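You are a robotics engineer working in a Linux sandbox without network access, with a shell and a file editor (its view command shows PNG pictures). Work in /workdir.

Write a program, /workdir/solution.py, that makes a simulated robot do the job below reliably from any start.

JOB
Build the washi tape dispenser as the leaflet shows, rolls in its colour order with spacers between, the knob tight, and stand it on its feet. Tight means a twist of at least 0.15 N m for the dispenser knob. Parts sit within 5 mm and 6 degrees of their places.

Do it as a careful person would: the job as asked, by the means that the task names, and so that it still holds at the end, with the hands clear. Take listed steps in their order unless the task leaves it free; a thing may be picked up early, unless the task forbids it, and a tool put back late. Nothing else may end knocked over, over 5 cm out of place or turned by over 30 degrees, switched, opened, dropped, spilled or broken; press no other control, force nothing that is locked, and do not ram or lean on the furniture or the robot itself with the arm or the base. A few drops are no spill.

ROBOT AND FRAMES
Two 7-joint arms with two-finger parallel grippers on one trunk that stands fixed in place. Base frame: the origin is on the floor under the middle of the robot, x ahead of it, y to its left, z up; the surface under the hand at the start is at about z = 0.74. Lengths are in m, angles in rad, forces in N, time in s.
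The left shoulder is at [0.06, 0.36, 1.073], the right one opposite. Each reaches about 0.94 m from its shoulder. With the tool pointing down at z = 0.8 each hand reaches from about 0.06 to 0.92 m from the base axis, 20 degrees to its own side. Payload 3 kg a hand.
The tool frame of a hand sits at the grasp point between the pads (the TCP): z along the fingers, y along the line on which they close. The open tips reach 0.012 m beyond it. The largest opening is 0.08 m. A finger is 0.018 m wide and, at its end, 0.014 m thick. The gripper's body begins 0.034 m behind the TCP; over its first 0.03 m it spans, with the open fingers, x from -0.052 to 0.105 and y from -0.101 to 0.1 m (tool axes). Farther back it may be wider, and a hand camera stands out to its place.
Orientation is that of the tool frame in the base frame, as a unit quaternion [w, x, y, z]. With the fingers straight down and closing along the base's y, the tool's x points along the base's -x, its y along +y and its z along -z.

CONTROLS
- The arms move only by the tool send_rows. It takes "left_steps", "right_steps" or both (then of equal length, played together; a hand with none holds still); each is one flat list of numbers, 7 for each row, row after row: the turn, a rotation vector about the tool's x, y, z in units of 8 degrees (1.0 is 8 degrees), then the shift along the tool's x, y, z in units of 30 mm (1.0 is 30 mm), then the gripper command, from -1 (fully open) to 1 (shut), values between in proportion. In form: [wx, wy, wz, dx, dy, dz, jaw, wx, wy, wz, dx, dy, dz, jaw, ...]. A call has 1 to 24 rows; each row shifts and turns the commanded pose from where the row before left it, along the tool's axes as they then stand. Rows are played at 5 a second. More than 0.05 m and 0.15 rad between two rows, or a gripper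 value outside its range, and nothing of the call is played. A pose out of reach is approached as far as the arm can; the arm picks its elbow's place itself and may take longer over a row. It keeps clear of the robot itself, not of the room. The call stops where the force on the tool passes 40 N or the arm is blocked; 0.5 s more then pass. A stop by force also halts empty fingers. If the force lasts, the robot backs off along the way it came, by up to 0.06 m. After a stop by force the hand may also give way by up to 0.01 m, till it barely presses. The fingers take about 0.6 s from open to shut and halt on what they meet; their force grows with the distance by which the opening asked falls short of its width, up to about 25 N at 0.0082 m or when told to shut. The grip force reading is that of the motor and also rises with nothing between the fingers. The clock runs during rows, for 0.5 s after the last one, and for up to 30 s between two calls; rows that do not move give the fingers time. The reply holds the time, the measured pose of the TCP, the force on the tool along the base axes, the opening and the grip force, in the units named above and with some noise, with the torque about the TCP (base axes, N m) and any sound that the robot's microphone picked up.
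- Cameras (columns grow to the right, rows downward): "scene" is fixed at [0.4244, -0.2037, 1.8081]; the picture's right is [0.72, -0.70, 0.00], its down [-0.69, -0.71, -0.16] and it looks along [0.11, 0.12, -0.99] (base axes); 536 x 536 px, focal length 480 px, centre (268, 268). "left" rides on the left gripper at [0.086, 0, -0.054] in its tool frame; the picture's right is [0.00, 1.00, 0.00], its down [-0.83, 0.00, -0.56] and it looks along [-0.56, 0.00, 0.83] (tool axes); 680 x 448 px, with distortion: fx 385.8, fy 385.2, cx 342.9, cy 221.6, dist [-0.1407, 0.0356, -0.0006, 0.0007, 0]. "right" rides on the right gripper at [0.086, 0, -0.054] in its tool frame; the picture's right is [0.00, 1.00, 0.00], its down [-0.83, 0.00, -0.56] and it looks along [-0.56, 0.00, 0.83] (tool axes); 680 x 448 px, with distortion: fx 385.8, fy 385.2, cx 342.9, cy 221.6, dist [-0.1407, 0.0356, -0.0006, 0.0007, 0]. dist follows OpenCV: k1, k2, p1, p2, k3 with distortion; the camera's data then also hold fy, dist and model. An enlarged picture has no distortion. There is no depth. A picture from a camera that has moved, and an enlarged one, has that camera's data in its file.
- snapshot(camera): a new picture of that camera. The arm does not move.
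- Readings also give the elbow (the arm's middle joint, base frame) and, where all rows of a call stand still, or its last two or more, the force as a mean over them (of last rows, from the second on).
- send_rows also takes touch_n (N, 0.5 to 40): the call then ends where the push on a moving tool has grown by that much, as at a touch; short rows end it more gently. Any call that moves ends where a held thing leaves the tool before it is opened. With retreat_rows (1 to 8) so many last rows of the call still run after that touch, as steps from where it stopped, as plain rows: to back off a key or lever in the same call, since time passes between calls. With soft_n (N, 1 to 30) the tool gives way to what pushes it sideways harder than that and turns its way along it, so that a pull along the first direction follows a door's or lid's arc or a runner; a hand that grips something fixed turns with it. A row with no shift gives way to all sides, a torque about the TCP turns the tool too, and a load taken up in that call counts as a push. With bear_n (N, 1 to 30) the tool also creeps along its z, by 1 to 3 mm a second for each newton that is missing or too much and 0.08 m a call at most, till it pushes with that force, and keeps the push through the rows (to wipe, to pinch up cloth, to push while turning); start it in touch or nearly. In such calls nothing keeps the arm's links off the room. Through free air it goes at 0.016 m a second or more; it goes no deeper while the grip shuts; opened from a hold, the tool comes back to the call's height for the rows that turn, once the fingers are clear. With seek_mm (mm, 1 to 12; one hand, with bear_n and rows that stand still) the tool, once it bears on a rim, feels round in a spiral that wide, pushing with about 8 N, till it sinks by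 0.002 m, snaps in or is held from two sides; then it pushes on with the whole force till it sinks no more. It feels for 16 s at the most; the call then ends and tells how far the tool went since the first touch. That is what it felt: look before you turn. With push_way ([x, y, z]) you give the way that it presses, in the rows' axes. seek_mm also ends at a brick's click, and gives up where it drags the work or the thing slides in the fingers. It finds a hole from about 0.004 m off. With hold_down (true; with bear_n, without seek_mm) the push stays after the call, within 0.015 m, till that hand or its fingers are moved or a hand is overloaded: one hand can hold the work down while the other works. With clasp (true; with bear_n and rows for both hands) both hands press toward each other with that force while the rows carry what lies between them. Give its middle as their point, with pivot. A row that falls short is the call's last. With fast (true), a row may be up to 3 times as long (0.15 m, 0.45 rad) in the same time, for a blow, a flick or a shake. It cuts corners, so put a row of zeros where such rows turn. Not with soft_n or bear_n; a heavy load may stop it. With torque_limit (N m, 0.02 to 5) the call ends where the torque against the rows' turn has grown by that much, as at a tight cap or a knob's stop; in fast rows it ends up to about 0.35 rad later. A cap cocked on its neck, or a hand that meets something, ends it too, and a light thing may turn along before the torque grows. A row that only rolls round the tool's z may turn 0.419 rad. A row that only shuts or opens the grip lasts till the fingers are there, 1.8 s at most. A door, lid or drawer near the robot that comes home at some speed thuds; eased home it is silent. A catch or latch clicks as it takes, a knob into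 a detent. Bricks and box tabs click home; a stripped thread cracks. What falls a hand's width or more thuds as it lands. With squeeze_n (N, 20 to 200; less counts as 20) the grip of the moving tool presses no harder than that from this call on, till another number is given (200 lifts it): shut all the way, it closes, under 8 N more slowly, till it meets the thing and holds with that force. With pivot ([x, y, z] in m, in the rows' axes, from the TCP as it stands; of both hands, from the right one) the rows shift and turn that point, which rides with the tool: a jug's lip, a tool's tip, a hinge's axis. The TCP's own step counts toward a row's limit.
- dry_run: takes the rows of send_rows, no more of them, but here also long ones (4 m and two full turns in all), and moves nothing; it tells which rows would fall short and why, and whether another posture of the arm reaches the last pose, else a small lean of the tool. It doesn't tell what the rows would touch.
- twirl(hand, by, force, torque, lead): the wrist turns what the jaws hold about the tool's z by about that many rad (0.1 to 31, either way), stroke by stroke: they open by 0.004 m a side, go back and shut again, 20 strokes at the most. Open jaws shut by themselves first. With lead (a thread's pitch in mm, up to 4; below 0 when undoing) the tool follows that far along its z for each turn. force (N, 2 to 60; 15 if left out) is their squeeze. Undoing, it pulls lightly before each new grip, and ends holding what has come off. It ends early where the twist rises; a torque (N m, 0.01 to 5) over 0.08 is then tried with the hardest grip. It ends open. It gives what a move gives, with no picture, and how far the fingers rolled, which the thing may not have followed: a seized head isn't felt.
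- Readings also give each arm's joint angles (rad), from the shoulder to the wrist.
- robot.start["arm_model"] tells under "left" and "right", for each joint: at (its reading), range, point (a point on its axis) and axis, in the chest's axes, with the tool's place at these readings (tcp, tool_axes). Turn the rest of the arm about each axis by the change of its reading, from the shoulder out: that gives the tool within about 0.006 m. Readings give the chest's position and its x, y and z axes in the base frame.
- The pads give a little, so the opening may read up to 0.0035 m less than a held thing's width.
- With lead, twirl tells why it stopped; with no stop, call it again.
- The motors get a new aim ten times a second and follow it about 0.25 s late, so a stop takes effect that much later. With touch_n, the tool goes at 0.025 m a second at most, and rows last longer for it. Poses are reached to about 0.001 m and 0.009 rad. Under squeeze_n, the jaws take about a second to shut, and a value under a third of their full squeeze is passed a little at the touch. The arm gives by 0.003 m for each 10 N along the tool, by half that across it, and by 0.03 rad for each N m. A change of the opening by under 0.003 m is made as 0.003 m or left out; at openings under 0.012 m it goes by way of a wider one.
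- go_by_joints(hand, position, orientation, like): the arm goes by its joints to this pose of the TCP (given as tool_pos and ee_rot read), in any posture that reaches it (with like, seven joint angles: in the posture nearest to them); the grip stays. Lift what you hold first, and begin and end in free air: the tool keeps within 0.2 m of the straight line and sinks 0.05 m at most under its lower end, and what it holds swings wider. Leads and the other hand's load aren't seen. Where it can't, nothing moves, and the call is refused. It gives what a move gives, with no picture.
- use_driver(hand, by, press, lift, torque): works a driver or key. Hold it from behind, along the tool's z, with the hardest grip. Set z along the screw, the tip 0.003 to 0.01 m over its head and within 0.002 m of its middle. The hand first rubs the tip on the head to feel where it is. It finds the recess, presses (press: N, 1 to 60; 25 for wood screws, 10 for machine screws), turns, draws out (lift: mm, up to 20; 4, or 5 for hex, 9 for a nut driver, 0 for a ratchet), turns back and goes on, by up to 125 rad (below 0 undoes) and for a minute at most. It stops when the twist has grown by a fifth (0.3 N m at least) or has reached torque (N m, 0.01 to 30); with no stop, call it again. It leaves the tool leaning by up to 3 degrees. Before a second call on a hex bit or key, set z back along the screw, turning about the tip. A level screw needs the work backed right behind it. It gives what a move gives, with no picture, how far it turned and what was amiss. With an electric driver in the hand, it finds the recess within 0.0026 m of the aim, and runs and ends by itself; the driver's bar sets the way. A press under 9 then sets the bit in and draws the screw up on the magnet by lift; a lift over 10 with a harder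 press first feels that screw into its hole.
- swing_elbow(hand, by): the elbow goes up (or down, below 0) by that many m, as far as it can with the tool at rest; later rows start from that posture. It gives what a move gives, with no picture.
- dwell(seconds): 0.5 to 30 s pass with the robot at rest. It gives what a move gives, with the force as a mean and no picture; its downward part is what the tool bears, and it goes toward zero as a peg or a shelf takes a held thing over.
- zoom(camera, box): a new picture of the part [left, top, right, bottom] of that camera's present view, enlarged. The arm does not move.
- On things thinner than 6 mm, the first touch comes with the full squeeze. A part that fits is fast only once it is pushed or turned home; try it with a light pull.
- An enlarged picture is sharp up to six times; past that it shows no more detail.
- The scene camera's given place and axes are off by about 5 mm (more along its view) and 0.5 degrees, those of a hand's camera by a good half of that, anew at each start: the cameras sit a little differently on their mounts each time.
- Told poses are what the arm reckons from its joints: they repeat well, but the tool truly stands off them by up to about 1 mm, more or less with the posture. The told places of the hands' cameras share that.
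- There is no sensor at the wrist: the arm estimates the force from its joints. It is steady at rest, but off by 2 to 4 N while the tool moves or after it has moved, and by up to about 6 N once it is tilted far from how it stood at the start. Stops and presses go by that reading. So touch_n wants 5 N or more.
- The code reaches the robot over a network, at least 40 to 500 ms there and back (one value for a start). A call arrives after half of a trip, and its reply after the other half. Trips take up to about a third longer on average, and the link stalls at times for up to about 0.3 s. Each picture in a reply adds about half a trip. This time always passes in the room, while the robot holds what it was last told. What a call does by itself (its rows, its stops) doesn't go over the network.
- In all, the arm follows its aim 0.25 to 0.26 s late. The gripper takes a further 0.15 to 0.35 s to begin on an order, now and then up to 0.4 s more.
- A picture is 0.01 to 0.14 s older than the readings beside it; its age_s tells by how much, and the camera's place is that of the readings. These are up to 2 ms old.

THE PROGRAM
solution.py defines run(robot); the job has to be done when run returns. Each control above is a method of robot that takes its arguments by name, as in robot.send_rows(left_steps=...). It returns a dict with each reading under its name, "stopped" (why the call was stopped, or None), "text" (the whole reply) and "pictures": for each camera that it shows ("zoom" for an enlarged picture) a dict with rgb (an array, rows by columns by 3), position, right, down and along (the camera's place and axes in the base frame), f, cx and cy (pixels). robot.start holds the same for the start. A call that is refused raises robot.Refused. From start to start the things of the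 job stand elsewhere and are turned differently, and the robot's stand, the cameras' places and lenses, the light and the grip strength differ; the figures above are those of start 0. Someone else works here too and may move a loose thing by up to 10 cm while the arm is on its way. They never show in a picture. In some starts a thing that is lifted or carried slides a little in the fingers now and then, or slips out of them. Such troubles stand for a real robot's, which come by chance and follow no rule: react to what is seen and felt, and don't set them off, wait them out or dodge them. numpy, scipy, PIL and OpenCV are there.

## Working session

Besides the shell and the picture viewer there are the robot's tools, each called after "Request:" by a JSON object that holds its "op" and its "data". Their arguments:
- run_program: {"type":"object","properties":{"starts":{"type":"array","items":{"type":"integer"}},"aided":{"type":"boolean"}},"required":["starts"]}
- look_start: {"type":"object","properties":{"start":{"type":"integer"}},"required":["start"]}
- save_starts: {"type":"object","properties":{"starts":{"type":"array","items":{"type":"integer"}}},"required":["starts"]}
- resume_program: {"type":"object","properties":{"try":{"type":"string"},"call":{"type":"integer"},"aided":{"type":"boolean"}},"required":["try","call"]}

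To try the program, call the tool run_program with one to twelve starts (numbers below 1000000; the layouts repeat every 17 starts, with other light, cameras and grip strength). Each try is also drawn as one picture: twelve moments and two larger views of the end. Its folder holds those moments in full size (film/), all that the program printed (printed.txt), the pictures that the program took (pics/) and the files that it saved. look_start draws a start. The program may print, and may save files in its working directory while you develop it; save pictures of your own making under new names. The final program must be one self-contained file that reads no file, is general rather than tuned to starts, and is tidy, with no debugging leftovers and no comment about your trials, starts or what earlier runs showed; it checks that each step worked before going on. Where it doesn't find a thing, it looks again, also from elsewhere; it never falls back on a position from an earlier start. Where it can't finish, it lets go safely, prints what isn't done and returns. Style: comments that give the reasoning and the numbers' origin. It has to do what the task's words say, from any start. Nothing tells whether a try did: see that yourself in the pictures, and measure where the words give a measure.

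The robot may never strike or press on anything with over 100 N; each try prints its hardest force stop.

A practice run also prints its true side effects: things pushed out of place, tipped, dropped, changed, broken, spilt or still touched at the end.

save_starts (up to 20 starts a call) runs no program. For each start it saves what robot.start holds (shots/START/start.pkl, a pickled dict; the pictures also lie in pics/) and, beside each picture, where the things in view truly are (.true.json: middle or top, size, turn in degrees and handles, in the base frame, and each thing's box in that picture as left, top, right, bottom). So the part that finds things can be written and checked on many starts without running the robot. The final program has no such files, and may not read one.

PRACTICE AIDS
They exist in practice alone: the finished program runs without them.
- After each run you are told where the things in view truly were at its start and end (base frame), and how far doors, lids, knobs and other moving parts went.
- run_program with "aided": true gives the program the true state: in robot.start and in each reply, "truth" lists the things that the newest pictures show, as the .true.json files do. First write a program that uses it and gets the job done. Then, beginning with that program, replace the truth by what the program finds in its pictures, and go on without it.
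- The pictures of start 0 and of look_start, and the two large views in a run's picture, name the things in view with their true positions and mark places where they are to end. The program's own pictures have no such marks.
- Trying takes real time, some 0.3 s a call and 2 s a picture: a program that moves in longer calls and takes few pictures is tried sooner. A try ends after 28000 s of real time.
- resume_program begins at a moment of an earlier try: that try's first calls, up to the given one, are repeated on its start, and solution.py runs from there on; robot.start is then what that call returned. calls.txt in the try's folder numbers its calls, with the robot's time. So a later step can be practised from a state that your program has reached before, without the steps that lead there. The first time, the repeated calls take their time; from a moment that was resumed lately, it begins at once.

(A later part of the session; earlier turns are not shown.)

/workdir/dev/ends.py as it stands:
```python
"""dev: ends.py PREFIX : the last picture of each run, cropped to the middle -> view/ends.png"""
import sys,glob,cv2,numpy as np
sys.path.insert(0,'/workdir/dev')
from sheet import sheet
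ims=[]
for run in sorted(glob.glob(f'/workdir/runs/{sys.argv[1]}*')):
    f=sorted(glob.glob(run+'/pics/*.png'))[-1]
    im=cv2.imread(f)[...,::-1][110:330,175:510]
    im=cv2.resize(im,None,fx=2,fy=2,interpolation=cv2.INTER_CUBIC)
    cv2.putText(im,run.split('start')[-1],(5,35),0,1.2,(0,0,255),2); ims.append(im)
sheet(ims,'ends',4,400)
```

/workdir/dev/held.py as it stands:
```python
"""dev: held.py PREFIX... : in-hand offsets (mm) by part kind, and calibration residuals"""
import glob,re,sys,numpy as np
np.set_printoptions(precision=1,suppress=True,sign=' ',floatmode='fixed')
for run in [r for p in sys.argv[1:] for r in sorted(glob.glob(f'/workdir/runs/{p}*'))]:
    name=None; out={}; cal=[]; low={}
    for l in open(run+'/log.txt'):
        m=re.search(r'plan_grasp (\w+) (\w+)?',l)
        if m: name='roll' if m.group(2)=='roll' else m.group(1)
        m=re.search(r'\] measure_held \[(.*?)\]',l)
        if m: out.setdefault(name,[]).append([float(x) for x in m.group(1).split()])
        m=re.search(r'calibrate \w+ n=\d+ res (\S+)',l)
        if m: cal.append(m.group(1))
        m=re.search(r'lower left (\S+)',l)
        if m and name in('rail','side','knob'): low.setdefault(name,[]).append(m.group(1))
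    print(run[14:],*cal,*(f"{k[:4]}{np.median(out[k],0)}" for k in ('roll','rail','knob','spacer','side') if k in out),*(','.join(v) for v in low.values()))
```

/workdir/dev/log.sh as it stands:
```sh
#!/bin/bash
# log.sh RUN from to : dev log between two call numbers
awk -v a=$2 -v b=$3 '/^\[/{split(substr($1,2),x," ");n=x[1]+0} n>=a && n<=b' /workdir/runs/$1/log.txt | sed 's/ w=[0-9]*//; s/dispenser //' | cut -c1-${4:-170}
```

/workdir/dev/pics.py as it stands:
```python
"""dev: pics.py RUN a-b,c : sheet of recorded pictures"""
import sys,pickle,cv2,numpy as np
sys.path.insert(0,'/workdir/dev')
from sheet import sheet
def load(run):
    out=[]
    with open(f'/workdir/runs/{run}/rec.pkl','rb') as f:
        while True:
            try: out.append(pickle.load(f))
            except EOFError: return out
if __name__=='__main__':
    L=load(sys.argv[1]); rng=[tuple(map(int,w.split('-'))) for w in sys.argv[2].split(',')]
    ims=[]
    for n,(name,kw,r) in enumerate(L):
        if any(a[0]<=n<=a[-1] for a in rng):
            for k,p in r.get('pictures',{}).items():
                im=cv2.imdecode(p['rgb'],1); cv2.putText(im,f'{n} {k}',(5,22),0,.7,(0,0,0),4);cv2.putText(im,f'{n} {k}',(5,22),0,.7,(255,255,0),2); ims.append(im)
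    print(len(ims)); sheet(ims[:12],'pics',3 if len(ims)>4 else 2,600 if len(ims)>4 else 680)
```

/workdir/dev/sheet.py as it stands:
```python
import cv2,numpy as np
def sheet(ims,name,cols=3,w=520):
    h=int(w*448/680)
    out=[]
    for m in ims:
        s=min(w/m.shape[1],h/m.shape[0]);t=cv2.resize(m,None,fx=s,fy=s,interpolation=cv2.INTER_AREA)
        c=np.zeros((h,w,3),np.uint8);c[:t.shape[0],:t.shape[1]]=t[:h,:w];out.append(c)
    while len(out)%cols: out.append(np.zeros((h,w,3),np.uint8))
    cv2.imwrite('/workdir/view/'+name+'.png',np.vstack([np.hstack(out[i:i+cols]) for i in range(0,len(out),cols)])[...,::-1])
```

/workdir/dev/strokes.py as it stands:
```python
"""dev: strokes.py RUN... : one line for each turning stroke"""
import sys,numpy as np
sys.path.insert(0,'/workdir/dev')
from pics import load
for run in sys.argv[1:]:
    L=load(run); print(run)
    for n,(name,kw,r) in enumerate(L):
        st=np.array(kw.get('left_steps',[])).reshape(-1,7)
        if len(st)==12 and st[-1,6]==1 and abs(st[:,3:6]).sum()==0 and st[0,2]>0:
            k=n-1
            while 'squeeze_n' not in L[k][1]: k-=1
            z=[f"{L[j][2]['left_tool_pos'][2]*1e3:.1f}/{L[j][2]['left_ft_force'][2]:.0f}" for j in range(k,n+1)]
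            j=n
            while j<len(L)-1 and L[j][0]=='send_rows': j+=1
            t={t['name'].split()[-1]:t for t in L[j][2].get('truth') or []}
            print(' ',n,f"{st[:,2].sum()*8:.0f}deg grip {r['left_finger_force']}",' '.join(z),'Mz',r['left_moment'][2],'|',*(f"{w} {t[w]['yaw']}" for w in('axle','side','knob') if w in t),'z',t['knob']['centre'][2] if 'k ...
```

```bash
cd /workdir && python dev/strokes.py runs/026_start1* 2>&1 | head -80; python dev/held.py 026 2>&1 | tail -30; python dev/ends.py 026
```

```text
Traceback (most recent call last):
  File "/workdir/dev/strokes.py", line 6, in <module>
    L=load(run); print(run)
  File "/workdir/dev/pics.py", line 7, in load
    with open(f'/workdir/runs/{run}/rec.pkl','rb') as f:
         ~~~~^^^^^^^^^^^^^^^^^^^^^^^^^^^^^^^^^^^^^
FileNotFoundError: [Errno 2] No such file or directory: '/workdir/runs/runs/026_start113/rec.pkl'
026_start113 0.023 0.018 roll[-1.3  0.3  0.3] rail[-2.6  0.3  1.0] knob[-1.8  0.3 -0.1] spac[ 0.4  0.0 -0.9] side[ 0.3 -0.1 -0.5] 0.5 0.2 1.9
026_start114 0.023 0.011 roll[-1.1 -0.3 -0.2] rail[-0.1 -0.3  0.4] knob[ 0.1 -0.2  2.8] spac[-0.6 -0.1  0.1] side[-0.5 -0.1  1.0] 0.2 1.2 1.9
026_start115 0.025 0.022 roll[-0.6 -0.2  0.8] rail[-0.7 -0.1  0.0] knob[ 0.4 -0.1 -0.9] spac[ 0.0  0.0 -0.8] side[-0.3  0.1 -0.5] -0.1 1.0 0.6
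026_start116 0.024 0.031 roll[-0.8 -0.2  0.8] rail[-1.0 -0.2  0.5] knob[-0.2 -0.2  0.1] spac[ 0.1  0.0 -0.2] side[-0.8  0.1  0.8] 0.4 0.9 0.9
026_start117 0.021 0.016 roll[-1.8  0.2  1.1] rail[-1.3  0.2  1.6] knob[-0.1  0.2  0.2] spac[ 0.2  0.1 -0.9] side[ 0.2  0.1  0.0] -0.1 0.7 0.4
026_start118 0.035 0.020 roll[-0.6  0.2 -0.2] rail[-0.7  0.2  0.4] knob[ 0.1  0.2 -0.8] spac[-0.5 -0.2  0.0] side[-0.4 -0.2  0.9] 0.2 -0.2 1.3
026_start119 0.022 0.024 roll[-0.8  0.1  0.9] rail[-0.5  0.2  0.6] knob[ 0.1  0.2 -0.2] spac[-0.1  0.0 -0.8] side[-0.5  0.0 -0.4] -0.1 0.4 1.1
026_start120 0.045 0.018 roll[-0.9 -0.1  0.1] rail[-0.5 -0.1 -0.4] knob[-0.6 -0.1 -0.2] spac[ 0.4 -0.2 -0.5] side[-0.3 -0.2 -0.7] 0.3 0.6 1.6
026_start121 0.022 0.019 roll[-0.8  0.2 -0.2] rail[-0.6  0.2  0.3] knob[ 0.9  0.2 -0.9] spac[ 0.0  0.0  0.2] side[-1.1 -0.1 -0.1] -0.3 0.1 1.6
026_start122 0.023 0.017 roll[-1.6 -0.3  0.4] rail[-1.2 -0.3  0.2] knob[-0.6 -0.3 -0.2] spac[-0.6 -0.2 -0.1] side[-0.5 -0.2  0.9] 1.0 0.7 0.9
026_start123 0.029 0.016 roll[-0.3  0.2 -0.5] rail[ 0.1  0.2  0.4] knob[ 0.5  0.2 -1.8] spac[ 0.2  0.1 -0.7] side[ 0.2  0.0  1.1] 0.9 0.3 1.4
026_start124 0.028 0.014 roll[-0.8 -0.1 -0.1] rail[-1.3  0.0 -0.2] knob[ 2.0  0.0  0.1] spac[-0.6  0.1 -0.3] side[-0.1  0.1 -0.2] 0.5 0.7 1.0
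```

```bash
cd /workdir && dev/log.sh 026_start114 55 125 220; echo ------; dev/log.sh 026_start122 38 70 220; echo -----; dev/log.sh 026_start124 30 62 220
```

```text
[56 t=109] measure_held [-0.3 -0.3 -0.3] axis [-0.4  0. ] 
      fit see_axle q=0.94 c=1.00 moved [-0.2  0.2  0.1]
[56 t=109] see_axle True [633.9 -72.6 740. ] yaw -11.9 tilt 0.0 
[58 t=112] correct err [-0.07 -0.29 -0.57]
[59 t=115] lower left 0.6 F -0.6
      fit is_seated q=0.96 c=0.91 moved [ 0.   0.1 -0.2]
[62 t=118] is_seated pink roll True ======
[63 t=121] plan_grasp spacer 1 [ 697.  -295.9  752. ] yaw 0.0 tilt 0.0 right gap 0.0655 turn 50 (0, 0, 0) clear [ 3.7 31.7]
      fit look_again q=0.99 c=1.00 moved [0.5 0.1 0. ]
[68 t=131] close right True 0.0488 F 2.7
      fit measure_held q=0.73 c=0.82 moved [ 0.6  2.3 -9.3]
[70 t=135] measure_held [-3.1 -0.1  9.1] axis [-3.9  0. ] 
      fit see_axle q=0.95 c=0.98 moved [-0.1 -0.2 -0. ]
[70 t=135] see_axle True [633.9 -72.8 740. ] yaw -11.8 tilt 0.0 
   ! 71 ['stopped in row 4 (right hand): the held thing left the tool; the commanded pose is now the measured one']
[72 t=138] correct err [-0.31 -0.71  4.68]
   ! 73 ["stopped in row 3 (right hand): the force on the tool changed by as much as was asked; the commanded pose now lies on the row's line, as far along as the tool got"]
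Trying again to fit the spacer 1: the part has slipped out of the fingers.
      fit is_seated q=0.00 c=0.15 moved [ 0.3  2.3 -8.2]
      fit see_axle q=0.83 c=0.84 moved [ 0.1 -0.5 -0.2]
[79 t=147] see_axle True [634.  -73.3 740. ] yaw -11.7 tilt 0.0 
      fit is_seated q=0.00 c=0.05 moved [ 0.2  3.  -2.3]
      fit see_axle q=0.66 c=0.87 moved [-0.3  0.3 -0. ]
[81 t=151] see_axle True [633.7 -73.  740. ] yaw -11.7 tilt 0.0 
      fit is_seated q=0.00 c=0.15 moved [ 3.  -5.9  7.4]
[81 t=151] is_seated spacer 1 False ======
[83 t=154] spot spacer 1 [634.7 -75.4 850. ] yaw 5.2 tilt 36.8 
[84 t=154] spot spacer 1 [634.3 -75.3 850.6] yaw 3.5 tilt 37.6 
[84 t=154] plan_grasp spacer 1 [634.3 -75.3 850.6] yaw 3.5 tilt 37.6 right gap 0.0655 turn 20 (0, 0, 1) clear [17.1881 20.7388]
[86 t=168] spot spacer 1 [634.  -75.2 849.5] yaw 3.4 tilt 36.8 
[89 t=180] close right True 0.0491 F -0.8
      fit measure_held q=0.63 c=0.75 moved [ 0.2  1.3 -0.7]
[94 t=195] correct err [-0.16 -0.1  -0.51]
Trying again to fit the spacer 1: the part cannot be made out in the fingers.
[97 t=201] plan_grasp spacer 1 [634.  -75.2 849.5] yaw 3.4 tilt 36.8 right gap 0.0655 turn 180 (0, 0, 1) clear [18.0097 19.6045]
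[100 t=209] spot spacer 1 [633.2 -75.6 849.5] yaw 6.2 tilt 41.1 
[103 t=217] close right True 0.0491 F -0.9
      fit measure_held q=0.84 c=0.89 moved [0.1 0.2 0.5]
[105 t=221] measure_held [-0.4 -0.  -0.2] axis [ 0.8 -0.8] 
      fit see_axle q=0.95 c=0.99 moved [-0.8 -0.5 -0. ]
[105 t=221] see_axle True [632.9 -73.5 740. ] yaw -10.8 tilt 0.0 
[106 t=223] correct err [ 0.47 -0.1   0.37]
[107 t=225] lower left 0.0 F 0.4
      fit is_seated q=0.99 c=1.00 moved [ 0.6 -0.4 -0.1]
[110 t=229] is_seated spacer 1 True ======
[111 t=233] plan_grasp orange roll [613. 255. 744.] yaw 0.0 tilt 0.0 left gap 0.0594 turn -30 (0, 0, 0) clear [ 3.3757 33.5   ]
      fit look_again q=1.00 c=0.93 moved [ 0.4 -0.2  0. ]
[116 t=242] close left True 0.0426 F -0.1
      fit measure_held q=0.99 c=0.93 moved [ 0.3 -0.6 -0. ]
[118 t=246] measure_held [-1.4 -0.3 -0.2] axis [-0.1  0. ] 
      fit see_axle q=0.96 c=0.99 moved [ 0.   0.4 -0. ]
[118 t=246] see_axle True [632.9 -73.1 740. ] yaw -11.3 tilt 0.0 
[119 t=249] correct err [-0.27 -0.11 -0.11]
[120 t=251] lower left 0.4 F -1.1
      fit is_seated q=0.99 c=0.91 moved [-0.4  0.4  0. ]
[123 t=254] is_seated orange roll True ======
[124 t=258] plan_grasp spacer 2 [ 617.2 -295.7  752. ] yaw 0.0 tilt 0.0 right gap 0.0575 turn 30 (0, 0, 0) clear [ 3.1934 37.5   ]
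      fit look_again q=0.99 c=1.00 moved [0.6 0.1 0. ]
------
[38 t=67] close left True 0.0283 F 2.8
      fit see_axle q=0.95 c=1.00 moved [ 0.3 -0.9 -0.6]
[43 t=75] see_axle True [650.4 -47.9 740. ] yaw -9.2 tilt 0.0 
[43 t=75] plan_grasp pink roll [696.7 224.7 744. ] yaw 0.0 tilt 0.0 left gap 0.0594 turn 10 (0, 0, 0) clear [ 8.5    20.8806]
      fit look_again q=1.00 c=0.91 moved [ 1.4 -0.5  0. ]
[48 t=85] close left False 0.0 F 1.3
Trying again to fit the pink roll: the fingers did not get hold of the part.
[50 t=89] plan_grasp pink roll [698.1 224.2 744. ] yaw 0.0 tilt 0.0 left gap 0.0594 turn 30 (0, 0, 0) clear [ 8.5    28.8013]
      fit look_again q=0.00 c=0.00 moved [0. 0. 0.]
[52 t=92] spot pink roll [656.4 269.8 744. ] yaw 0.0 tilt 0.0 
[52 t=92] choose_site [ 0.6502 -0.0468  0.74  ]
[52 t=92] plan_grasp pink roll [656.4 269.8 744. ] yaw 0.0 tilt 0.0 left gap 0.0594 turn 10 (0, 0, 0) clear [ 5.1222 36.5   ]
[54 t=98] spot pink roll [656.2 270.  744. ] yaw -0.0 tilt 0.0 
[57 t=104] close left True 0.0428 F 1.3
      fit measure_held q=0.99 c=0.93 moved [ 1.2 -1.2 -0.7]
[59 t=108] measure_held [-1.6 -0.3  0.2] axis [-0.7 -0.1] 
      fit see_axle q=0.95 c=1.00 moved [ 0.2 -0.  -0.5]
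[59 t=108] see_axle True [650.5 -47.9 740. ] yaw -9.2 tilt 0.0 
[61 t=112] correct err [-0.66 -0.11  0.23]
[62 t=114] lower left 0.2 F 0.9
      fit is_seated q=0.99 c=0.91 moved [ 0.2 -0.2 -1.4]
[65 t=117] is_seated pink roll True ======
[66 t=120] plan_grasp spacer 1 [ 634.1 -232.9  752. ] yaw 0.0 tilt 0.0 right gap 0.0575 turn 30 (0, 0, 0) clear [ 2.9198 37.5   ]
      fit look_again q=0.99 c=1.00 moved [-0.2  0.1  0. ]
-----
[30 t=49] choose_site [0.714  0.0006 0.74  ]
[30 t=49] survey site [0.714  0.0006 0.74  ] front 0.639 trays ['[768.4 221.5 740. ] yaw -4.3 tilt 0.0', '[ 789.5 -320.4  740. ] yaw 0.0 tilt 0.0'] missing []
      fit see_axle q=0.93 c=0.99 moved [-0.2 -0.2 -0.1]
[40 t=68] see_axle True [855.5 -83.9 740. ] yaw 115.1 tilt 0.0 
[43 t=75] close right True 0.031 F 2.5
      fit see_axle q=0.97 c=1.00 moved [-17.3 -15.2  -0.3]
[48 t=85] see_axle True [696.8 -13.4 740. ] yaw -6.8 tilt 0.0 
Trying again to set the axle between the trays: the axle is not yet in its place.
      fit see_axle q=0.98 c=0.99 moved [ 0.3 -0.  -0.2]
[50 t=86] see_axle True [697.1 -13.4 740. ] yaw -7.0 tilt 0.0 
[53 t=92] close right True 0.028 F -0.2
      fit see_axle q=0.98 c=1.00 moved [ 0.7 -0.8 -0.4]
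[58 t=98] see_axle True [713.7  -0.1 740. ] yaw -4.0 tilt 0.0 
[59 t=101] plan_grasp pink roll [766.1 222.1 744. ] yaw 0.0 tilt 0.0 left gap 0.0594 turn 0 (0, 0, 0) clear [ 8.5    17.2626]
      fit look_again q=1.00 c=0.93 moved [-0.1  0.2  0. ]
```

```bash
cd /workdir && python dev/strokes.py $(cd runs; ls -d 026_start1*) 2>&1 | head -80; sed -n 1,30p dev/trace.py; python dev/trace.py 026_start124 38-50 right tool_pos opening ft_force
```

```text
026_start113
  262 280deg grip 33.3 885.0/0 884.9/11 884.2/10 Mz -0.01 | z 
  270 280deg grip 33.0 884.7/-0 884.6/12 884.0/10 Mz 0.04 | z 
  278 280deg grip 33.0 885.2/0 884.9/10 884.2/10 Mz 0.01 | z 
  286 280deg grip 32.9 885.1/1 884.9/12 883.8/11 Mz 0.0 | z 
  294 280deg grip 33.3 884.6/-1 884.7/9 883.4/6 Mz 0.13 | z 
  302 280deg grip 32.8 884.9/0 885.0/12 883.6/8 Mz -0.09 | z 
  310 280deg grip 32.9 884.7/1 884.7/11 883.9/10 Mz -0.01 | z 
  318 280deg grip 32.9 884.8/0 884.8/10 884.0/10 Mz -0.11 | z 
  325 36deg grip 32.6 884.6/-0 884.8/22 884.0/20 Mz 0.15 | z 
026_start114
  305 280deg grip 44.0 884.7/-1 884.6/8 883.8/9 Mz 0.07 | z 
  313 280deg grip 44.3 884.3/-0 884.3/10 883.5/10 Mz -0.05 | z 
  321 280deg grip 44.3 884.8/0 884.8/12 884.1/10 Mz -0.07 | z 
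  329 280deg grip 44.1 884.6/0 884.9/10 883.7/9 Mz -0.13 | z 
  337 280deg grip 43.9 885.0/0 884.9/11 883.4/10 Mz 0.01 | z 
  345 280deg grip 44.4 884.8/0 884.9/12 883.8/7 Mz 0.07 | z 
  353 280deg grip 44.0 884.9/0 885.0/12 883.5/7 Mz 0.04 | z 
  361 280deg grip 43.8 884.8/-1 884.6/9 883.4/7 Mz 0.12 | z 
  368 36deg grip 44.0 884.5/-2 884.5/21 884.2/20 Mz 0.08 | z 
026_start115
  249 280deg grip 38.8 885.1/1 885.3/11 884.5/12 Mz 0.03 | z 
  257 280deg grip 38.4 885.1/1 885.1/13 883.8/11 Mz -0.03 | z 
  265 280deg grip 38.9 884.7/-0 884.6/11 883.6/9 Mz 0.12 | z 
  273 280deg grip 38.9 885.1/2 885.2/12 884.1/10 Mz 0.06 | z 
  281 280deg grip 38.4 885.2/1 885.1/12 884.1/12 Mz 0.12 | z 
  289 280deg grip 39.1 885.5/0 885.3/12 884.7/12 Mz 0.02 | z 
  297 280deg grip 39.5 884.5/0 884.4/11 883.5/10 Mz -0.08 | z 
  305 280deg grip 37.7 884.7/1 884.7/11 884.2/11 Mz 0.08 | z 
  312 36deg grip 38.8 884.9/1 884.7/25 884.4/23 Mz 0.23 | z 
026_start116
  267 280deg grip 28.4 884.7/-2 884.6/8 883.5/7 Mz -0.08 | z 
  275 280deg grip 28.8 884.9/-2 884.7/8 883.7/9 Mz -0.06 | z 
  283 280deg grip 29.3 885.1/-0 885.0/11 884.1/10 Mz -0.13 | z 
  291 280deg grip 29.4 884.8/1 884.4/11 883.3/8 Mz -0.19 | z 
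  299 280deg grip 28.6 884.6/-1 884.1/10 883.5/6 Mz -0.08 | z 
  307 280deg grip 29.1 884.8/2 884.6/11 883.4/8 Mz -0.22 | z 
  315 280deg grip 28.5 885.5/0 885.4/11 885.0/10 Mz -0.27 | z 
  323 280deg grip 29.1 884.6/-1 884.3/9 883.6/8 Mz -0.16 | z 
  330 36deg grip 29.0 884.8/1 884.3/23 883.9/20 Mz 0.09 | z 
  337 36deg grip 29.0 884.6/-1 884.4/22 883.9/20 Mz 0.0 | z 
026_start117
  266 280deg grip 32.6 884.2/-1 884.2/9 883.9/11 Mz -0.08 | z 
  274 280deg grip 31.8 884.0/0 883.8/10 883.1/9 Mz 0.09 | z 
  282 280deg grip 32.1 884.5/2 884.4/11 883.9/11 Mz -0.11 | z 
  291 280deg grip 31.9 885.2/3 884.8/11 884.8/13 883.8/15 Mz 0.02 | z 
  300 280deg grip 31.8 884.7/2 884.5/11 884.4/15 883.4/13 Mz -0.26 | z 
  308 280deg grip 32.0 885.1/1 885.0/13 884.4/12 Mz -0.22 | z 
  316 280deg grip 31.5 884.9/1 884.6/13 883.9/12 Mz -0.29 | z 
  324 280deg grip 31.2 884.7/1 884.8/12 884.0/10 Mz -0.05 | z 
  331 36deg grip 32.1 885.1/0 884.8/25 883.8/23 Mz 0.07 | z 
026_start118
  251 280deg grip 26.1 885.3/0 885.3/13 884.4/15 Mz 0.03 | z 
  259 280deg grip 26.3 884.9/-0 884.9/12 883.9/13 Mz -0.11 | z 
  267 280deg grip 26.2 885.1/1 885.2/15 884.2/13 Mz -0.31 | z 
  275 280deg grip 25.8 885.3/1 885.3/14 883.9/14 Mz 0.02 | z 
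  283 280deg grip 26.2 884.9/-0 884.8/12 883.8/10 Mz 0.11 | z 
  291 280deg grip 25.3 884.6/0 884.8/12 883.5/12 Mz 0.03 | z 
  299 280deg grip 25.5 885.0/-1 885.3/13 883.9/13 Mz 0.07 | z 
  307 280deg grip 25.8 884.8/1 884.3/11 883.4/9 Mz 0.09 | z 
  314 36deg grip 26.3 884.7/0 884.5/28 880.1/19 Mz 0.2 | z 
  321 36deg grip 26.0 885.3/0 884.4/28 883.8/26 Mz 0.27 | z 
026_start119
  260 280deg grip 29.0 884.6/1 884.4/10 883.3/8 Mz 0.18 | z 
  268 280deg grip 28.8 884.3/1 884.2/11 883.0/9 Mz 0.18 | z 
  276 280deg grip 29.2 884.5/-0 884.5/10 883.9/12 Mz 0.22 | z 
  284 280deg grip 29.2 884.9/2 884.7/12 883.6/10 Mz 0.07 | z 
  292 280deg grip 28.9 884.7/-0 884.8/12 883.4/10 Mz 0.15 | z 
  300 280deg grip 28.7 883.9/-1 883.8/9 882.8/10 Mz 0.05 | z 
  308 280deg grip 28.5 884.3/0 884.6/10 883.0/7 Mz 0.01 | z 
  316 280deg grip 28.5 884.8/1 884.6/13 883.9/10 Mz 0.17 | z 
  323 36deg grip 28.9 884.6/1 884.3/23 883.7/21 Mz 0.26 | z 
  330 36deg grip 28.6 884.4/-0 884.5/21 883.8/20 Mz 0.34 | z 
026_start120
  259 280deg grip 24.3 885.3/1 885.2/13 883.7/12 Mz -0.05 | z 
  267 280deg grip 24.2 885.0/0 884.8/12 883.5/11 Mz 0.02 | z 
  275 280deg grip 24.0 885.1/-1 885.0/13 883.9/10 Mz 0.01 | z 
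  283 280deg grip 24.3 884.8/-1 884.8/12 883.4/9 Mz -0.02 | z 
  291 280deg grip 24.2 884.6/-1 884.6/12 883.1/10 Mz 0.06 | z 
  299 280deg grip 23.6 885.4/-1 885.4/14 883.5/9 Mz 0.03 | z 
"""dev: trace.py RUN a-b side : per call summary"""
import sys,numpy as np
sys.path.insert(0,'/workdir/dev')
from pics import load
np.set_printoptions(precision=3,suppress=True,linewidth=200)
L=load(sys.argv[1]);a,b=map(int,sys.argv[2].split('-'));s=sys.argv[3] if len(sys.argv)>3 else 'left'
want=sys.argv[4].split(',') if len(sys.argv)>4 else ['axle','knob']
for n,(name,kw,r) in enumerate(L):
    if a<=n<=b:
        st=np.array(kw.get(s+'_steps',[])).reshape(-1,7)
        d=f"{len(st)}r sh{(st[:,3:6].sum(0)*30).round(1)} t{(st[:,:3].sum(0)*8).round(0)} j{st[-1,6]:.2f}" if len(st) else ''
        o={k:v for k,v in kw.items() if 'steps' not in k and k!='box'}
        tr=' '.join(f"{t['name'].split()[-1]}{(np.array(t['centre'])*1e3).round(1)}y{t['yaw']}t{t['tilt']}" for t in r.get('truth') or [] if any(w in t['name'] for w in want)) if name!='send_rows' else ''
        if s+'_tool_pos' not in r: print(n,name,tr); continue
        print(n,f"{r.get('clock',0):.0f}",name[:4],d,o or '','p',(np.array(r[s+'_tool_pos'])*1e3).round(1),'F',r[s+'_ft_force'],'M',r[s+'_moment'],'op',r[s+'_opening'],r[s+'_finger_force'],'STOP' if r.get('stopped') else '',tr)
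38 65 send   p [ 684.1 -349.1  950.1] F [-1.0, -0.4, 0.4] M [0.06, -0.04, -0.08] op 0.08 0.0  
39 68 send 12r sh[-279.   111.2   27.1] t[  9. -19. -77.] j-1.00  p [857.  -73.3 941.1] F [-1.7, 0.7, 1.1] M [-0.1, -0.21, -0.08] op 0.08 0.0  
40 snapshot 
41 70 send 2r sh[15.2  8.1 31.7] t[-2.  1.  0.] j-0.22  p [855.  -83.7 905.1] F [-0.7, -0.8, 0.9] M [0.08, -0.03, 0.07] op 0.049 0.0  
42 72 send 12r sh[ 7.4 12.8 55.1] t[-0.  0.  0.] j-0.22 {'touch_n': 10.0} p [855.2 -83.6 848.9] F [-2.0, -1.1, 0.0] M [0.17, -0.16, 0.09] op 0.049 0.1  
43 75 send 1r sh[0. 0. 0.] t[0. 0. 0.] j1.00 {'squeeze_n': 20} p [854.6 -83.8 849.8] F [-1.3, -1.2, 2.5] M [0.26, 0.05, 0.06] op 0.031 17.5  
44 79 send 19r sh[ 77.5 106.2 -38.1] t[ 15.  27. 115.] j1.00  p [713.8   1.3 852.8] F [0.5, -1.5, 3.3] M [0.39, 0.07, -0.1] op 0.028 19.2  
45 80 send 1r sh[0.4 0.7 2.9] t[ 0. -0. -0.] j1.00 {'touch_n': 10.0} p [713.8   1.8 852.8] F [-0.6, -2.4, 9.2] M [0.23, 0.15, -0.1] op 0.028 18.7  
46 81 send 1r sh[0. 0. 0.] t[0. 0. 0.] j-0.22  p [713.7   1.6 852.7] F [0.0, -1.8, 1.1] M [0.31, 0.1, -0.1] op 0.0492 0.5  
47 85 send 15r sh[-18.6 -12.5 -88.7] t[-17.  -0. -68.] j-0.22  p [722.8   6.4 940. ] F [-0.6, -1.3, -0.9] M [0.14, -0.09, -0.05] op 0.0492 0.0  
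48 snapshot 
49 86 send 1r sh[22.4 -5.1 -0.1] t[0. 0. 2.] j-0.22  p [705.5  -8.2 939.9] F [0.0, -1.7, -1.7] M [0.24, 0.02, -0.02] op 0.0492 0.1  
50 snapshot 
```

View /workdir/view/ends.png

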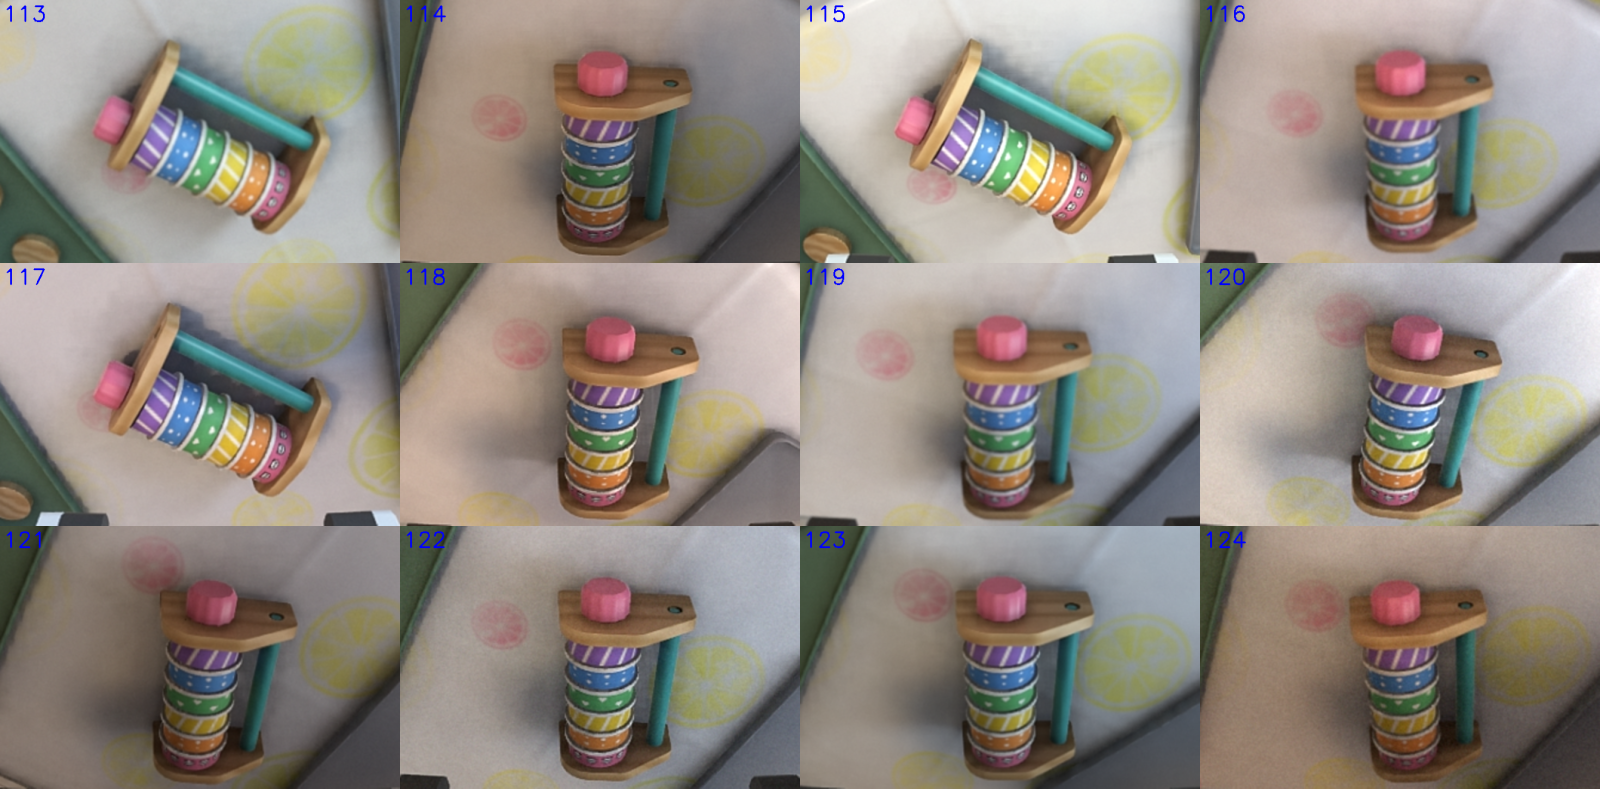

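```bash
cd /workdir; for r in runs/026_start1* runs/023_start1*; do echo -n "$r: "; grep -A2 -m1 "\] close " $r/log.txt | tr '\n' ' ' | cut -c1-200; echo; done; for r in 026_start113 026_start116 026_start120 026_start124; do n=$(grep -c . runs/$r/calls.txt); python dev/trace.py $r $((n-14))-$((n-4)) left | cut -c1-220; echo; done
```

```text
runs/026_start113: [39 t=71 w=173] close right True 0.0283 F 1.7       fit see_axle q=0.97 c=0.98 moved [-0.2  0.1 -0. ] [44 t=82 w=202] see_axle True [693.3   2.8 740. ] yaw -5.1 tilt 0.0  

runs/026_start114: [43 t=84 w=197] close right True 0.0283 F 1.5       fit see_axle q=0.96 c=0.96 moved [-0.2 -0.3 -0.2] [48 t=92 w=221] see_axle True [634.1 -72.7 740. ] yaw -11.9 tilt 0.0  

runs/026_start115: [38 t=61 w=159] close left True 0.0285 F 0.7       fit see_axle q=0.97 c=1.00 moved [-1.1 -0.5 -0.2] [43 t=68 w=180] see_axle True [673.6  43.1 740. ] yaw -2.2 tilt 0.0  

runs/026_start116: [43 t=72 w=177] close right True 0.0283 F 0.9       fit see_axle q=0.94 c=1.00 moved [-1.1 -7.5 -0.3] [48 t=81 w=204] see_axle True [677.6 -14.5 740. ] yaw -4.8 tilt 0.0  

runs/026_start117: [38 t=62 w=152] close left True 0.0283 F 2.0       fit see_axle q=0.94 c=1.00 moved [-1.4 -2.4 -0.6] [43 t=71 w=179] see_axle True [715.8  51.5 740. ] yaw -0.1 tilt 0.0  

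runs/026_start118: [38 t=71 w=159] close left True 0.0283 F 0.1       fit see_axle q=0.97 c=0.99 moved [-0.2 -0.9 -0.1] [43 t=79 w=182] see_axle True [611.8 102.3 740. ] yaw 0.2 tilt 0.0  

runs/026_start119: [39 t=70 w=172] close right True 0.0282 F 3.7       fit see_axle q=0.91 c=0.95 moved [-0.3  0.9 -0.3] [44 t=78 w=194] see_axle True [647.6 -54.2 740. ] yaw -10.4 tilt 0.0  

runs/026_start120: [38 t=72 w=168] close left True 0.0281 F -0.4       fit see_axle q=0.96 c=1.00 moved [ 0.9 -0.4 -0.1] [43 t=82 w=195] see_axle True [586.3  94.3 740. ] yaw -1.7 tilt 0.0  

runs/026_start121: [39 t=72 w=175] close right True 0.0281 F 1.7       fit see_axle q=0.98 c=0.96 moved [-0.9  1.  -0.2] [44 t=82 w=200] see_axle True [609.9  -5.9 740. ] yaw -8.8 tilt 0.0  

runs/026_start122: [38 t=67 w=165] close left True 0.0283 F 2.8       fit see_axle q=0.95 c=1.00 moved [ 0.3 -0.9 -0.6] [43 t=75 w=185] see_axle True [650.4 -47.9 740. ] yaw -9.2 tilt 0.0  

runs/026_start123: [38 t=73 w=162] close left True 0.0286 F 2.8       fit see_axle q=0.97 c=0.99 moved [0.3 0.  0. ] [43 t=81 w=189] see_axle True [683.2  -0.5 740. ] yaw -4.9 tilt 0.0  

runs/026_start124: [43 t=75 w=188] close right True 0.031 F 2.5       fit see_axle q=0.97 c=1.00 moved [-17.3 -15.2  -0.3] [48 t=85 w=217] see_axle True [696.8 -13.4 740. ] yaw -6.8 tilt 0.0  

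runs/023_start101: [38 t=68 w=139] close left True 0.0282 F 1.8       fit see_axle q=0.97 c=1.00 moved [-0.3  0.3 -0.2] [43 t=76 w=157] see_axle True [612.9 102.8 740. ] yaw 0.0 tilt 0.0  

runs/023_start102: [39 t=75 w=159] close right True 0.0283 F 1.9       fit see_axle q=0.91 c=0.96 moved [-1.1  0.8 -1.5] [44 t=83 w=175] see_axle True [653.3 -42.9 740. ] yaw -9.4 tilt 0.0  

runs/023_start103: [38 t=66 w=147] close left True 0.0284 F 1.3       fit see_axle q=0.95 c=0.98 moved [ 0.1 -0.2 -0.3] [43 t=76 w=172] see_axle True [585.7  95.3 740. ] yaw -1.6 tilt 0.0  

runs/023_start104: [42 t=80 w=154] close right True 0.0281 F 0.2       fit see_axle q=0.99 c=0.95 moved [-0.7 -0.4  0. ] [47 t=89 w=177] see_axle True [612.4  -5.3 740. ] yaw -9.0 tilt 0.0  

runs/023_start105: [38 t=70 w=157] close left True 0.0283 F 0.4       fit see_axle q=0.97 c=1.00 moved [-0.2  0.5 -0.5] [43 t=79 w=176] see_axle True [655.9 -45.8 740. ] yaw -9.5 tilt 0.0  

runs/023_start106: [38 t=70 w=152] close left True 0.0285 F -2.1       fit see_axle q=0.95 c=0.99 moved [ 1.2  1.1 -0.9] [43 t=78 w=169] see_axle True [682.8  -0.9 740. ] yaw -4.8 tilt 0.0  

runs/023_start107: [43 t=78 w=171] close right True 0.0304 F 3.1       fit see_axle q=0.94 c=0.99 moved [-15.3 -17.8   0.3] [48 t=88 w=198] see_axle True [696.9 -20.9 740. ] yaw -6.8 tilt 0.0  

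runs/023_start108: [39 t=69 w=147] close right True 0.0283 F -0.7       fit see_axle q=0.96 c=0.95 moved [-0.   0.7 -1.5] [44 t=79 w=174] see_axle True [ 604.  -109.8  740. ] yaw -15.8 tilt 0.0  

runs/023_start109: [38 t=68 w=138] close left True 0.0281 F 2.0       fit see_axle q=0.96 c=1.00 moved [-0.3 -1.7 -0.9] [43 t=77 w=159] see_axle True [681.4  -3.8 740. ] yaw -5.7 tilt 0.0  

runs/023_start110: [39 t=71 w=153] close right True 0.0285 F 0.1       fit see_axle q=0.94 c=0.99 moved [-0.7  0.4 -0.2] [44 t=78 w=170] see_axle True [648.9 -53.4 740. ] yaw -9.9 tilt 0.0  

runs/023_start111: [39 t=68 w=145] close right True 0.0281 F 0.5       fit see_axle q=0.95 c=0.97 moved [-0.1  0.7 -0.5] [44 t=78 w=167] see_axle True [684.6   2.1 740. ] yaw -5.2 tilt 0.0  

runs/023_start112: [39 t=83 w=163] close right True 0.0295 F 3.9       fit see_axle q=0.98 c=1.00 moved [-9.1 -6.7  0. ] [44 t=96 w=190] see_axle True [676.4  -5.3 740. ] yaw -1.0 tilt 0.0  

336 585 send 1r sh[0. 0. 0.] t[0. 0. 0.] j-0.25  p [693.8   2.4 882.4] F [0.6, 0.8, 0.2] M [-0.08, -0.16, 0.05] op 0.0503 0.1  
337 588 send 10r sh[ -9.3  -4.4 -57.5] t[ 0.  0. 50.] j-0.25  p [702.7  -2.8 940.1] F [-0.8, 2.0, 0.1] M [-0.2, -0.2, -0.12] op 0.0503 0.0  
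338 snapshot 
339 590 send 4r sh[0.5 3.4 0.1] t[  0.   0. -25.] j-0.25  p [703.2  -0.2 939.8] F [0.6, 2.3, 0.0] M [-0.21, -0.02, 0.07] op 0.0503 0.2  
340 snapshot 
341 596 send 20r sh[43.9 16.2  9.6] t[ 38. -52.  78.] j-0.25  p [696.5  34.6 908.1] F [1.1, 0.2, 0.0] M [-0.03, -0.17, 0.07] op 0.0503 0.0  
342 598 send 9r sh[-0.  -0.1 40.1] t[ 0.  0. -0.] j-0.25 {'touch_n': 10.0} p [693.9   3.3 882.7] F [0.9, 0.6, 2.0] M [0.25, -0.08, 0.07] op 0.0503 0.1  
343 600 send 1r sh[0. 0. 0.] t[0. 0. 0.] j1.00 {'squeeze_n': 200} p [694.    3.2 882.8] F [0.6, 0.2, 1.6] M [0.25, -0.13, -0.01] op 0.029 32.6  
344 606 send 24r sh[-52.7 -82.5 167. ] t[ 6. 90. 46.] j1.00  p [639.6   1.9 771.2] F [0.3, -0.2, 1.7] M [-0.02, -0.04, -0.04] op 0.029 32.7  
345 607 send 1r sh[0. 0. 0.] t[0. 0. 0.] j-0.25  p [639.3   3.  769.2] F [1.4, -0.1, -0.6] M [0.02, -0.04, 0.04] op 0.0499 0.0  
346 608 send 2r sh[ -0.  -0. -50.] t[0. 0. 0.] j-0.25  p [614.1 -13.5 808.4] F [1.8, 1.4, -0.9] M [0.0, -0.08, -0.1] op 0.0499 0.0  

350 snapshot 
351 602 send 4r sh[ 1.2  3.4 -0.3] t[  0.   0. -25.] j-0.25  p [686.9  -9.4 939.3] F [0.9, -0.3, 0.8] M [-0.17, 0.0, -0.17] op 0.0502 0.0  
352 snapshot 
353 608 send 20r sh[42.8 15.2 10. ] t[ 38. -52.  78.] j-0.25  p [681.3  22.7 908.1] F [-2.3, -0.5, -2.6] M [-0.33, -0.22, -0.04] op 0.0502 0.1  
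354 610 send 8r sh[ 0.1 -0.1 39.9] t[0. 0. 0.] j-0.25 {'touch_n': 10.0} p [677.8  -7.9 883.2] F [-1.1, 0.4, -1.8] M [-0.37, -0.04, -0.03] op 0.0502 0.0  
355 612 send 1r sh[0. 0. 0.] t[0. 0. 0.] j1.00 {'squeeze_n': 200} p [677.8  -8.4 883.4] F [-1.4, -1.0, -1.7] M [-0.23, -0.06, -0.01] op 0.0292 29.3  
356 617 send 24r sh[-109.   -34.4  165. ] t[ 6. 90. 51.] j1.00  p [623.6 -83.5 770.3] F [2.6, -1.3, -0.8] M [-0.17, 0.19, 0.07] op 0.0292 29.6  
357 618 send 1r sh[0. 0. 0.] t[0. 0. 0.] j-0.25  p [622.7 -83.4 770.6] F [3.0, -1.7, -0.9] M [0.02, 0.12, 0.15] op 0.05 0.0  
358 619 send 2r sh[ -0.   0. -50.] t[0. 0. 0.] j-0.25  p [595.9 -97.5 809. ] F [3.1, -0.3, 0.1] M [-0.1, 0.05, -0.02] op 0.05 0.1  
359 621 send 7r sh[ 74.2  -0.  -95. ] t[0. 0. 0.] j-0.25  p [595.8 -97.7 930.2] F [1.6, 0.2, -1.3] M [-0.12, 0.05, -0.11] op 0.05 0.2  
360 627 send 24r sh[288.7  55.9 101.7] t[  48.  -35. -128.] j-0.25  p [644.6 305.3 948.9] F [0.7, -1.1, -1.1] M [-0.1, 0.01, -0.18] op 0.05 0.0  

358 snapshot 
359 674 send 4r sh[-0.   3.5 -0.1] t[  0.   0. -25.] j-0.25  p [596.2  94.6 940. ] F [-0.3, 2.4, -0.5] M [-0.39, -0.13, 0.0] op 0.0504 0.0  
360 snapshot 
361 680 send 20r sh[43.3 14.8 10.2] t[ 38. -52.  78.] j-0.25  p [586.2 126.5 908.9] F [-1.0, 1.7, 1.1] M [0.0, -0.12, 0.09] op 0.0504 0.0  
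362 683 send 9r sh[ 0.4  0.4 40.2] t[0. 0. 0.] j-0.25 {'touch_n': 10.0} p [585.6  95.  883. ] F [-0.4, 2.8, 0.3] M [-0.04, 0.06, 0.06] op 0.0504 0.2  
363 684 send 1r sh[0. 0. 0.] t[0. 0. 0.] j1.00 {'squeeze_n': 200} p [585.7  95.1 883.1] F [-0.2, 2.9, 0.4] M [-0.07, 0.1, 0.06] op 0.0292 24.2  
364 690 send 24r sh[-91.6 -69.2 163.9] t[ 6. 90. 49.] j1.00  p [519.3  52.9 770.1] F [0.9, 1.1, -1.5] M [-0.31, -0.34, -0.11] op 0.0292 23.6  
365 691 send 1r sh[0. 0. 0.] t[0. 0. 0.] j-0.25  p [519.2  52.7 770.2] F [0.5, 1.1, -0.8] M [-0.28, -0.25, -0.08] op 0.05 0.2  
366 692 send 2r sh[ -0.   0. -50.] t[0. 0. 0.] j-0.25  p [493.6  36.5 809.3] F [-0.4, 0.3, -1.6] M [-0.25, -0.45, -0.09] op 0.05 0.0  
367 695 send 7r sh[ 74.2   0.  -95. ] t[0. 0. 0.] j-0.25  p [493.3  36.  930. ] F [-0.6, -0.4, -0.6] M [-0.16, -0.39, -0.1] op 0.05 0.0  
368 700 send 24r sh[250.   85.4  94.3] t[  49.  -33. -127.] j-0.25  p [549.1 396.7 948. ] F [-0.6, -0.9, -0.6] M [-0.03, 0.02, -0.06] op 0.05 0.0  

359 snapshot 
360 604 send 4r sh[0.4 3.3 0.1] t[  0.  -0. -25.] j-0.25  p [725.1  -1.9 939.7] F [-0.6, -1.1, -3.3] M [0.08, -0.11, -0.09] op 0.0502 0.0  
361 snapshot 
362 610 send 20r sh[43.3 14.5 10. ] t[ 38. -52.  79.] j-0.25  p [716.2  29.5 907.4] F [-2.1, -0.2, 0.7] M [0.18, 0.23, -0.02] op 0.0502 0.0  
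363 612 send 8r sh[-0.1  0.1 39.5] t[-0.  0. -0.] j-0.25 {'touch_n': 10.0} p [714.2  -0.4 884.1] F [-1.4, 0.2, -1.3] M [0.11, 0.27, -0.06] op 0.0502 0.1  
364 613 send 1r sh[0. 0. 0.] t[0. 0. 0.] j1.00 {'squeeze_n': 200} p [714.   -0.3 884.1] F [-2.0, 0.2, -1.3] M [0.13, 0.27, -0.05] op 0.0288 40.8  
365 619 send 24r sh[-116.5  -30.   164.6] t[ 6. 90. 51.] j1.00  p [660.1 -86.9 770.2] F [-0.5, -2.1, -0.8] M [0.19, -0.25, -0.03] op 0.0288 40.8  
366 620 send 1r sh[0. 0. 0.] t[0. 0. 0.] j-0.25  p [660.1 -86.7 770.1] F [-0.4, -1.4, -0.8] M [0.2, -0.06, -0.05] op 0.0498 0.0  
367 621 send 2r sh[ -0.   0. -50.] t[0. 0. 0.] j-0.25  p [ 632.8 -100.8  809.3] F [0.3, 0.3, -1.6] M [0.14, -0.18, -0.31] op 0.0498 0.1  
368 623 send 7r sh[ 74.2   0.  -95. ] t[0. 0. 0.] j-0.25  p [ 633.5 -101.2  929.6] F [0.6, 0.4, -2.2] M [0.08, -0.19, -0.15] op 0.0498 0.1  
369 629 send 24r sh[295.9  60.8 105.2] t[  48.  -35. -127.] j-0.25  p [680.3 314.2 949. ] F [0.8, -2.0, -0.5] M [0.35, 0.05, -0.11] op 0.0498 0.1  
```

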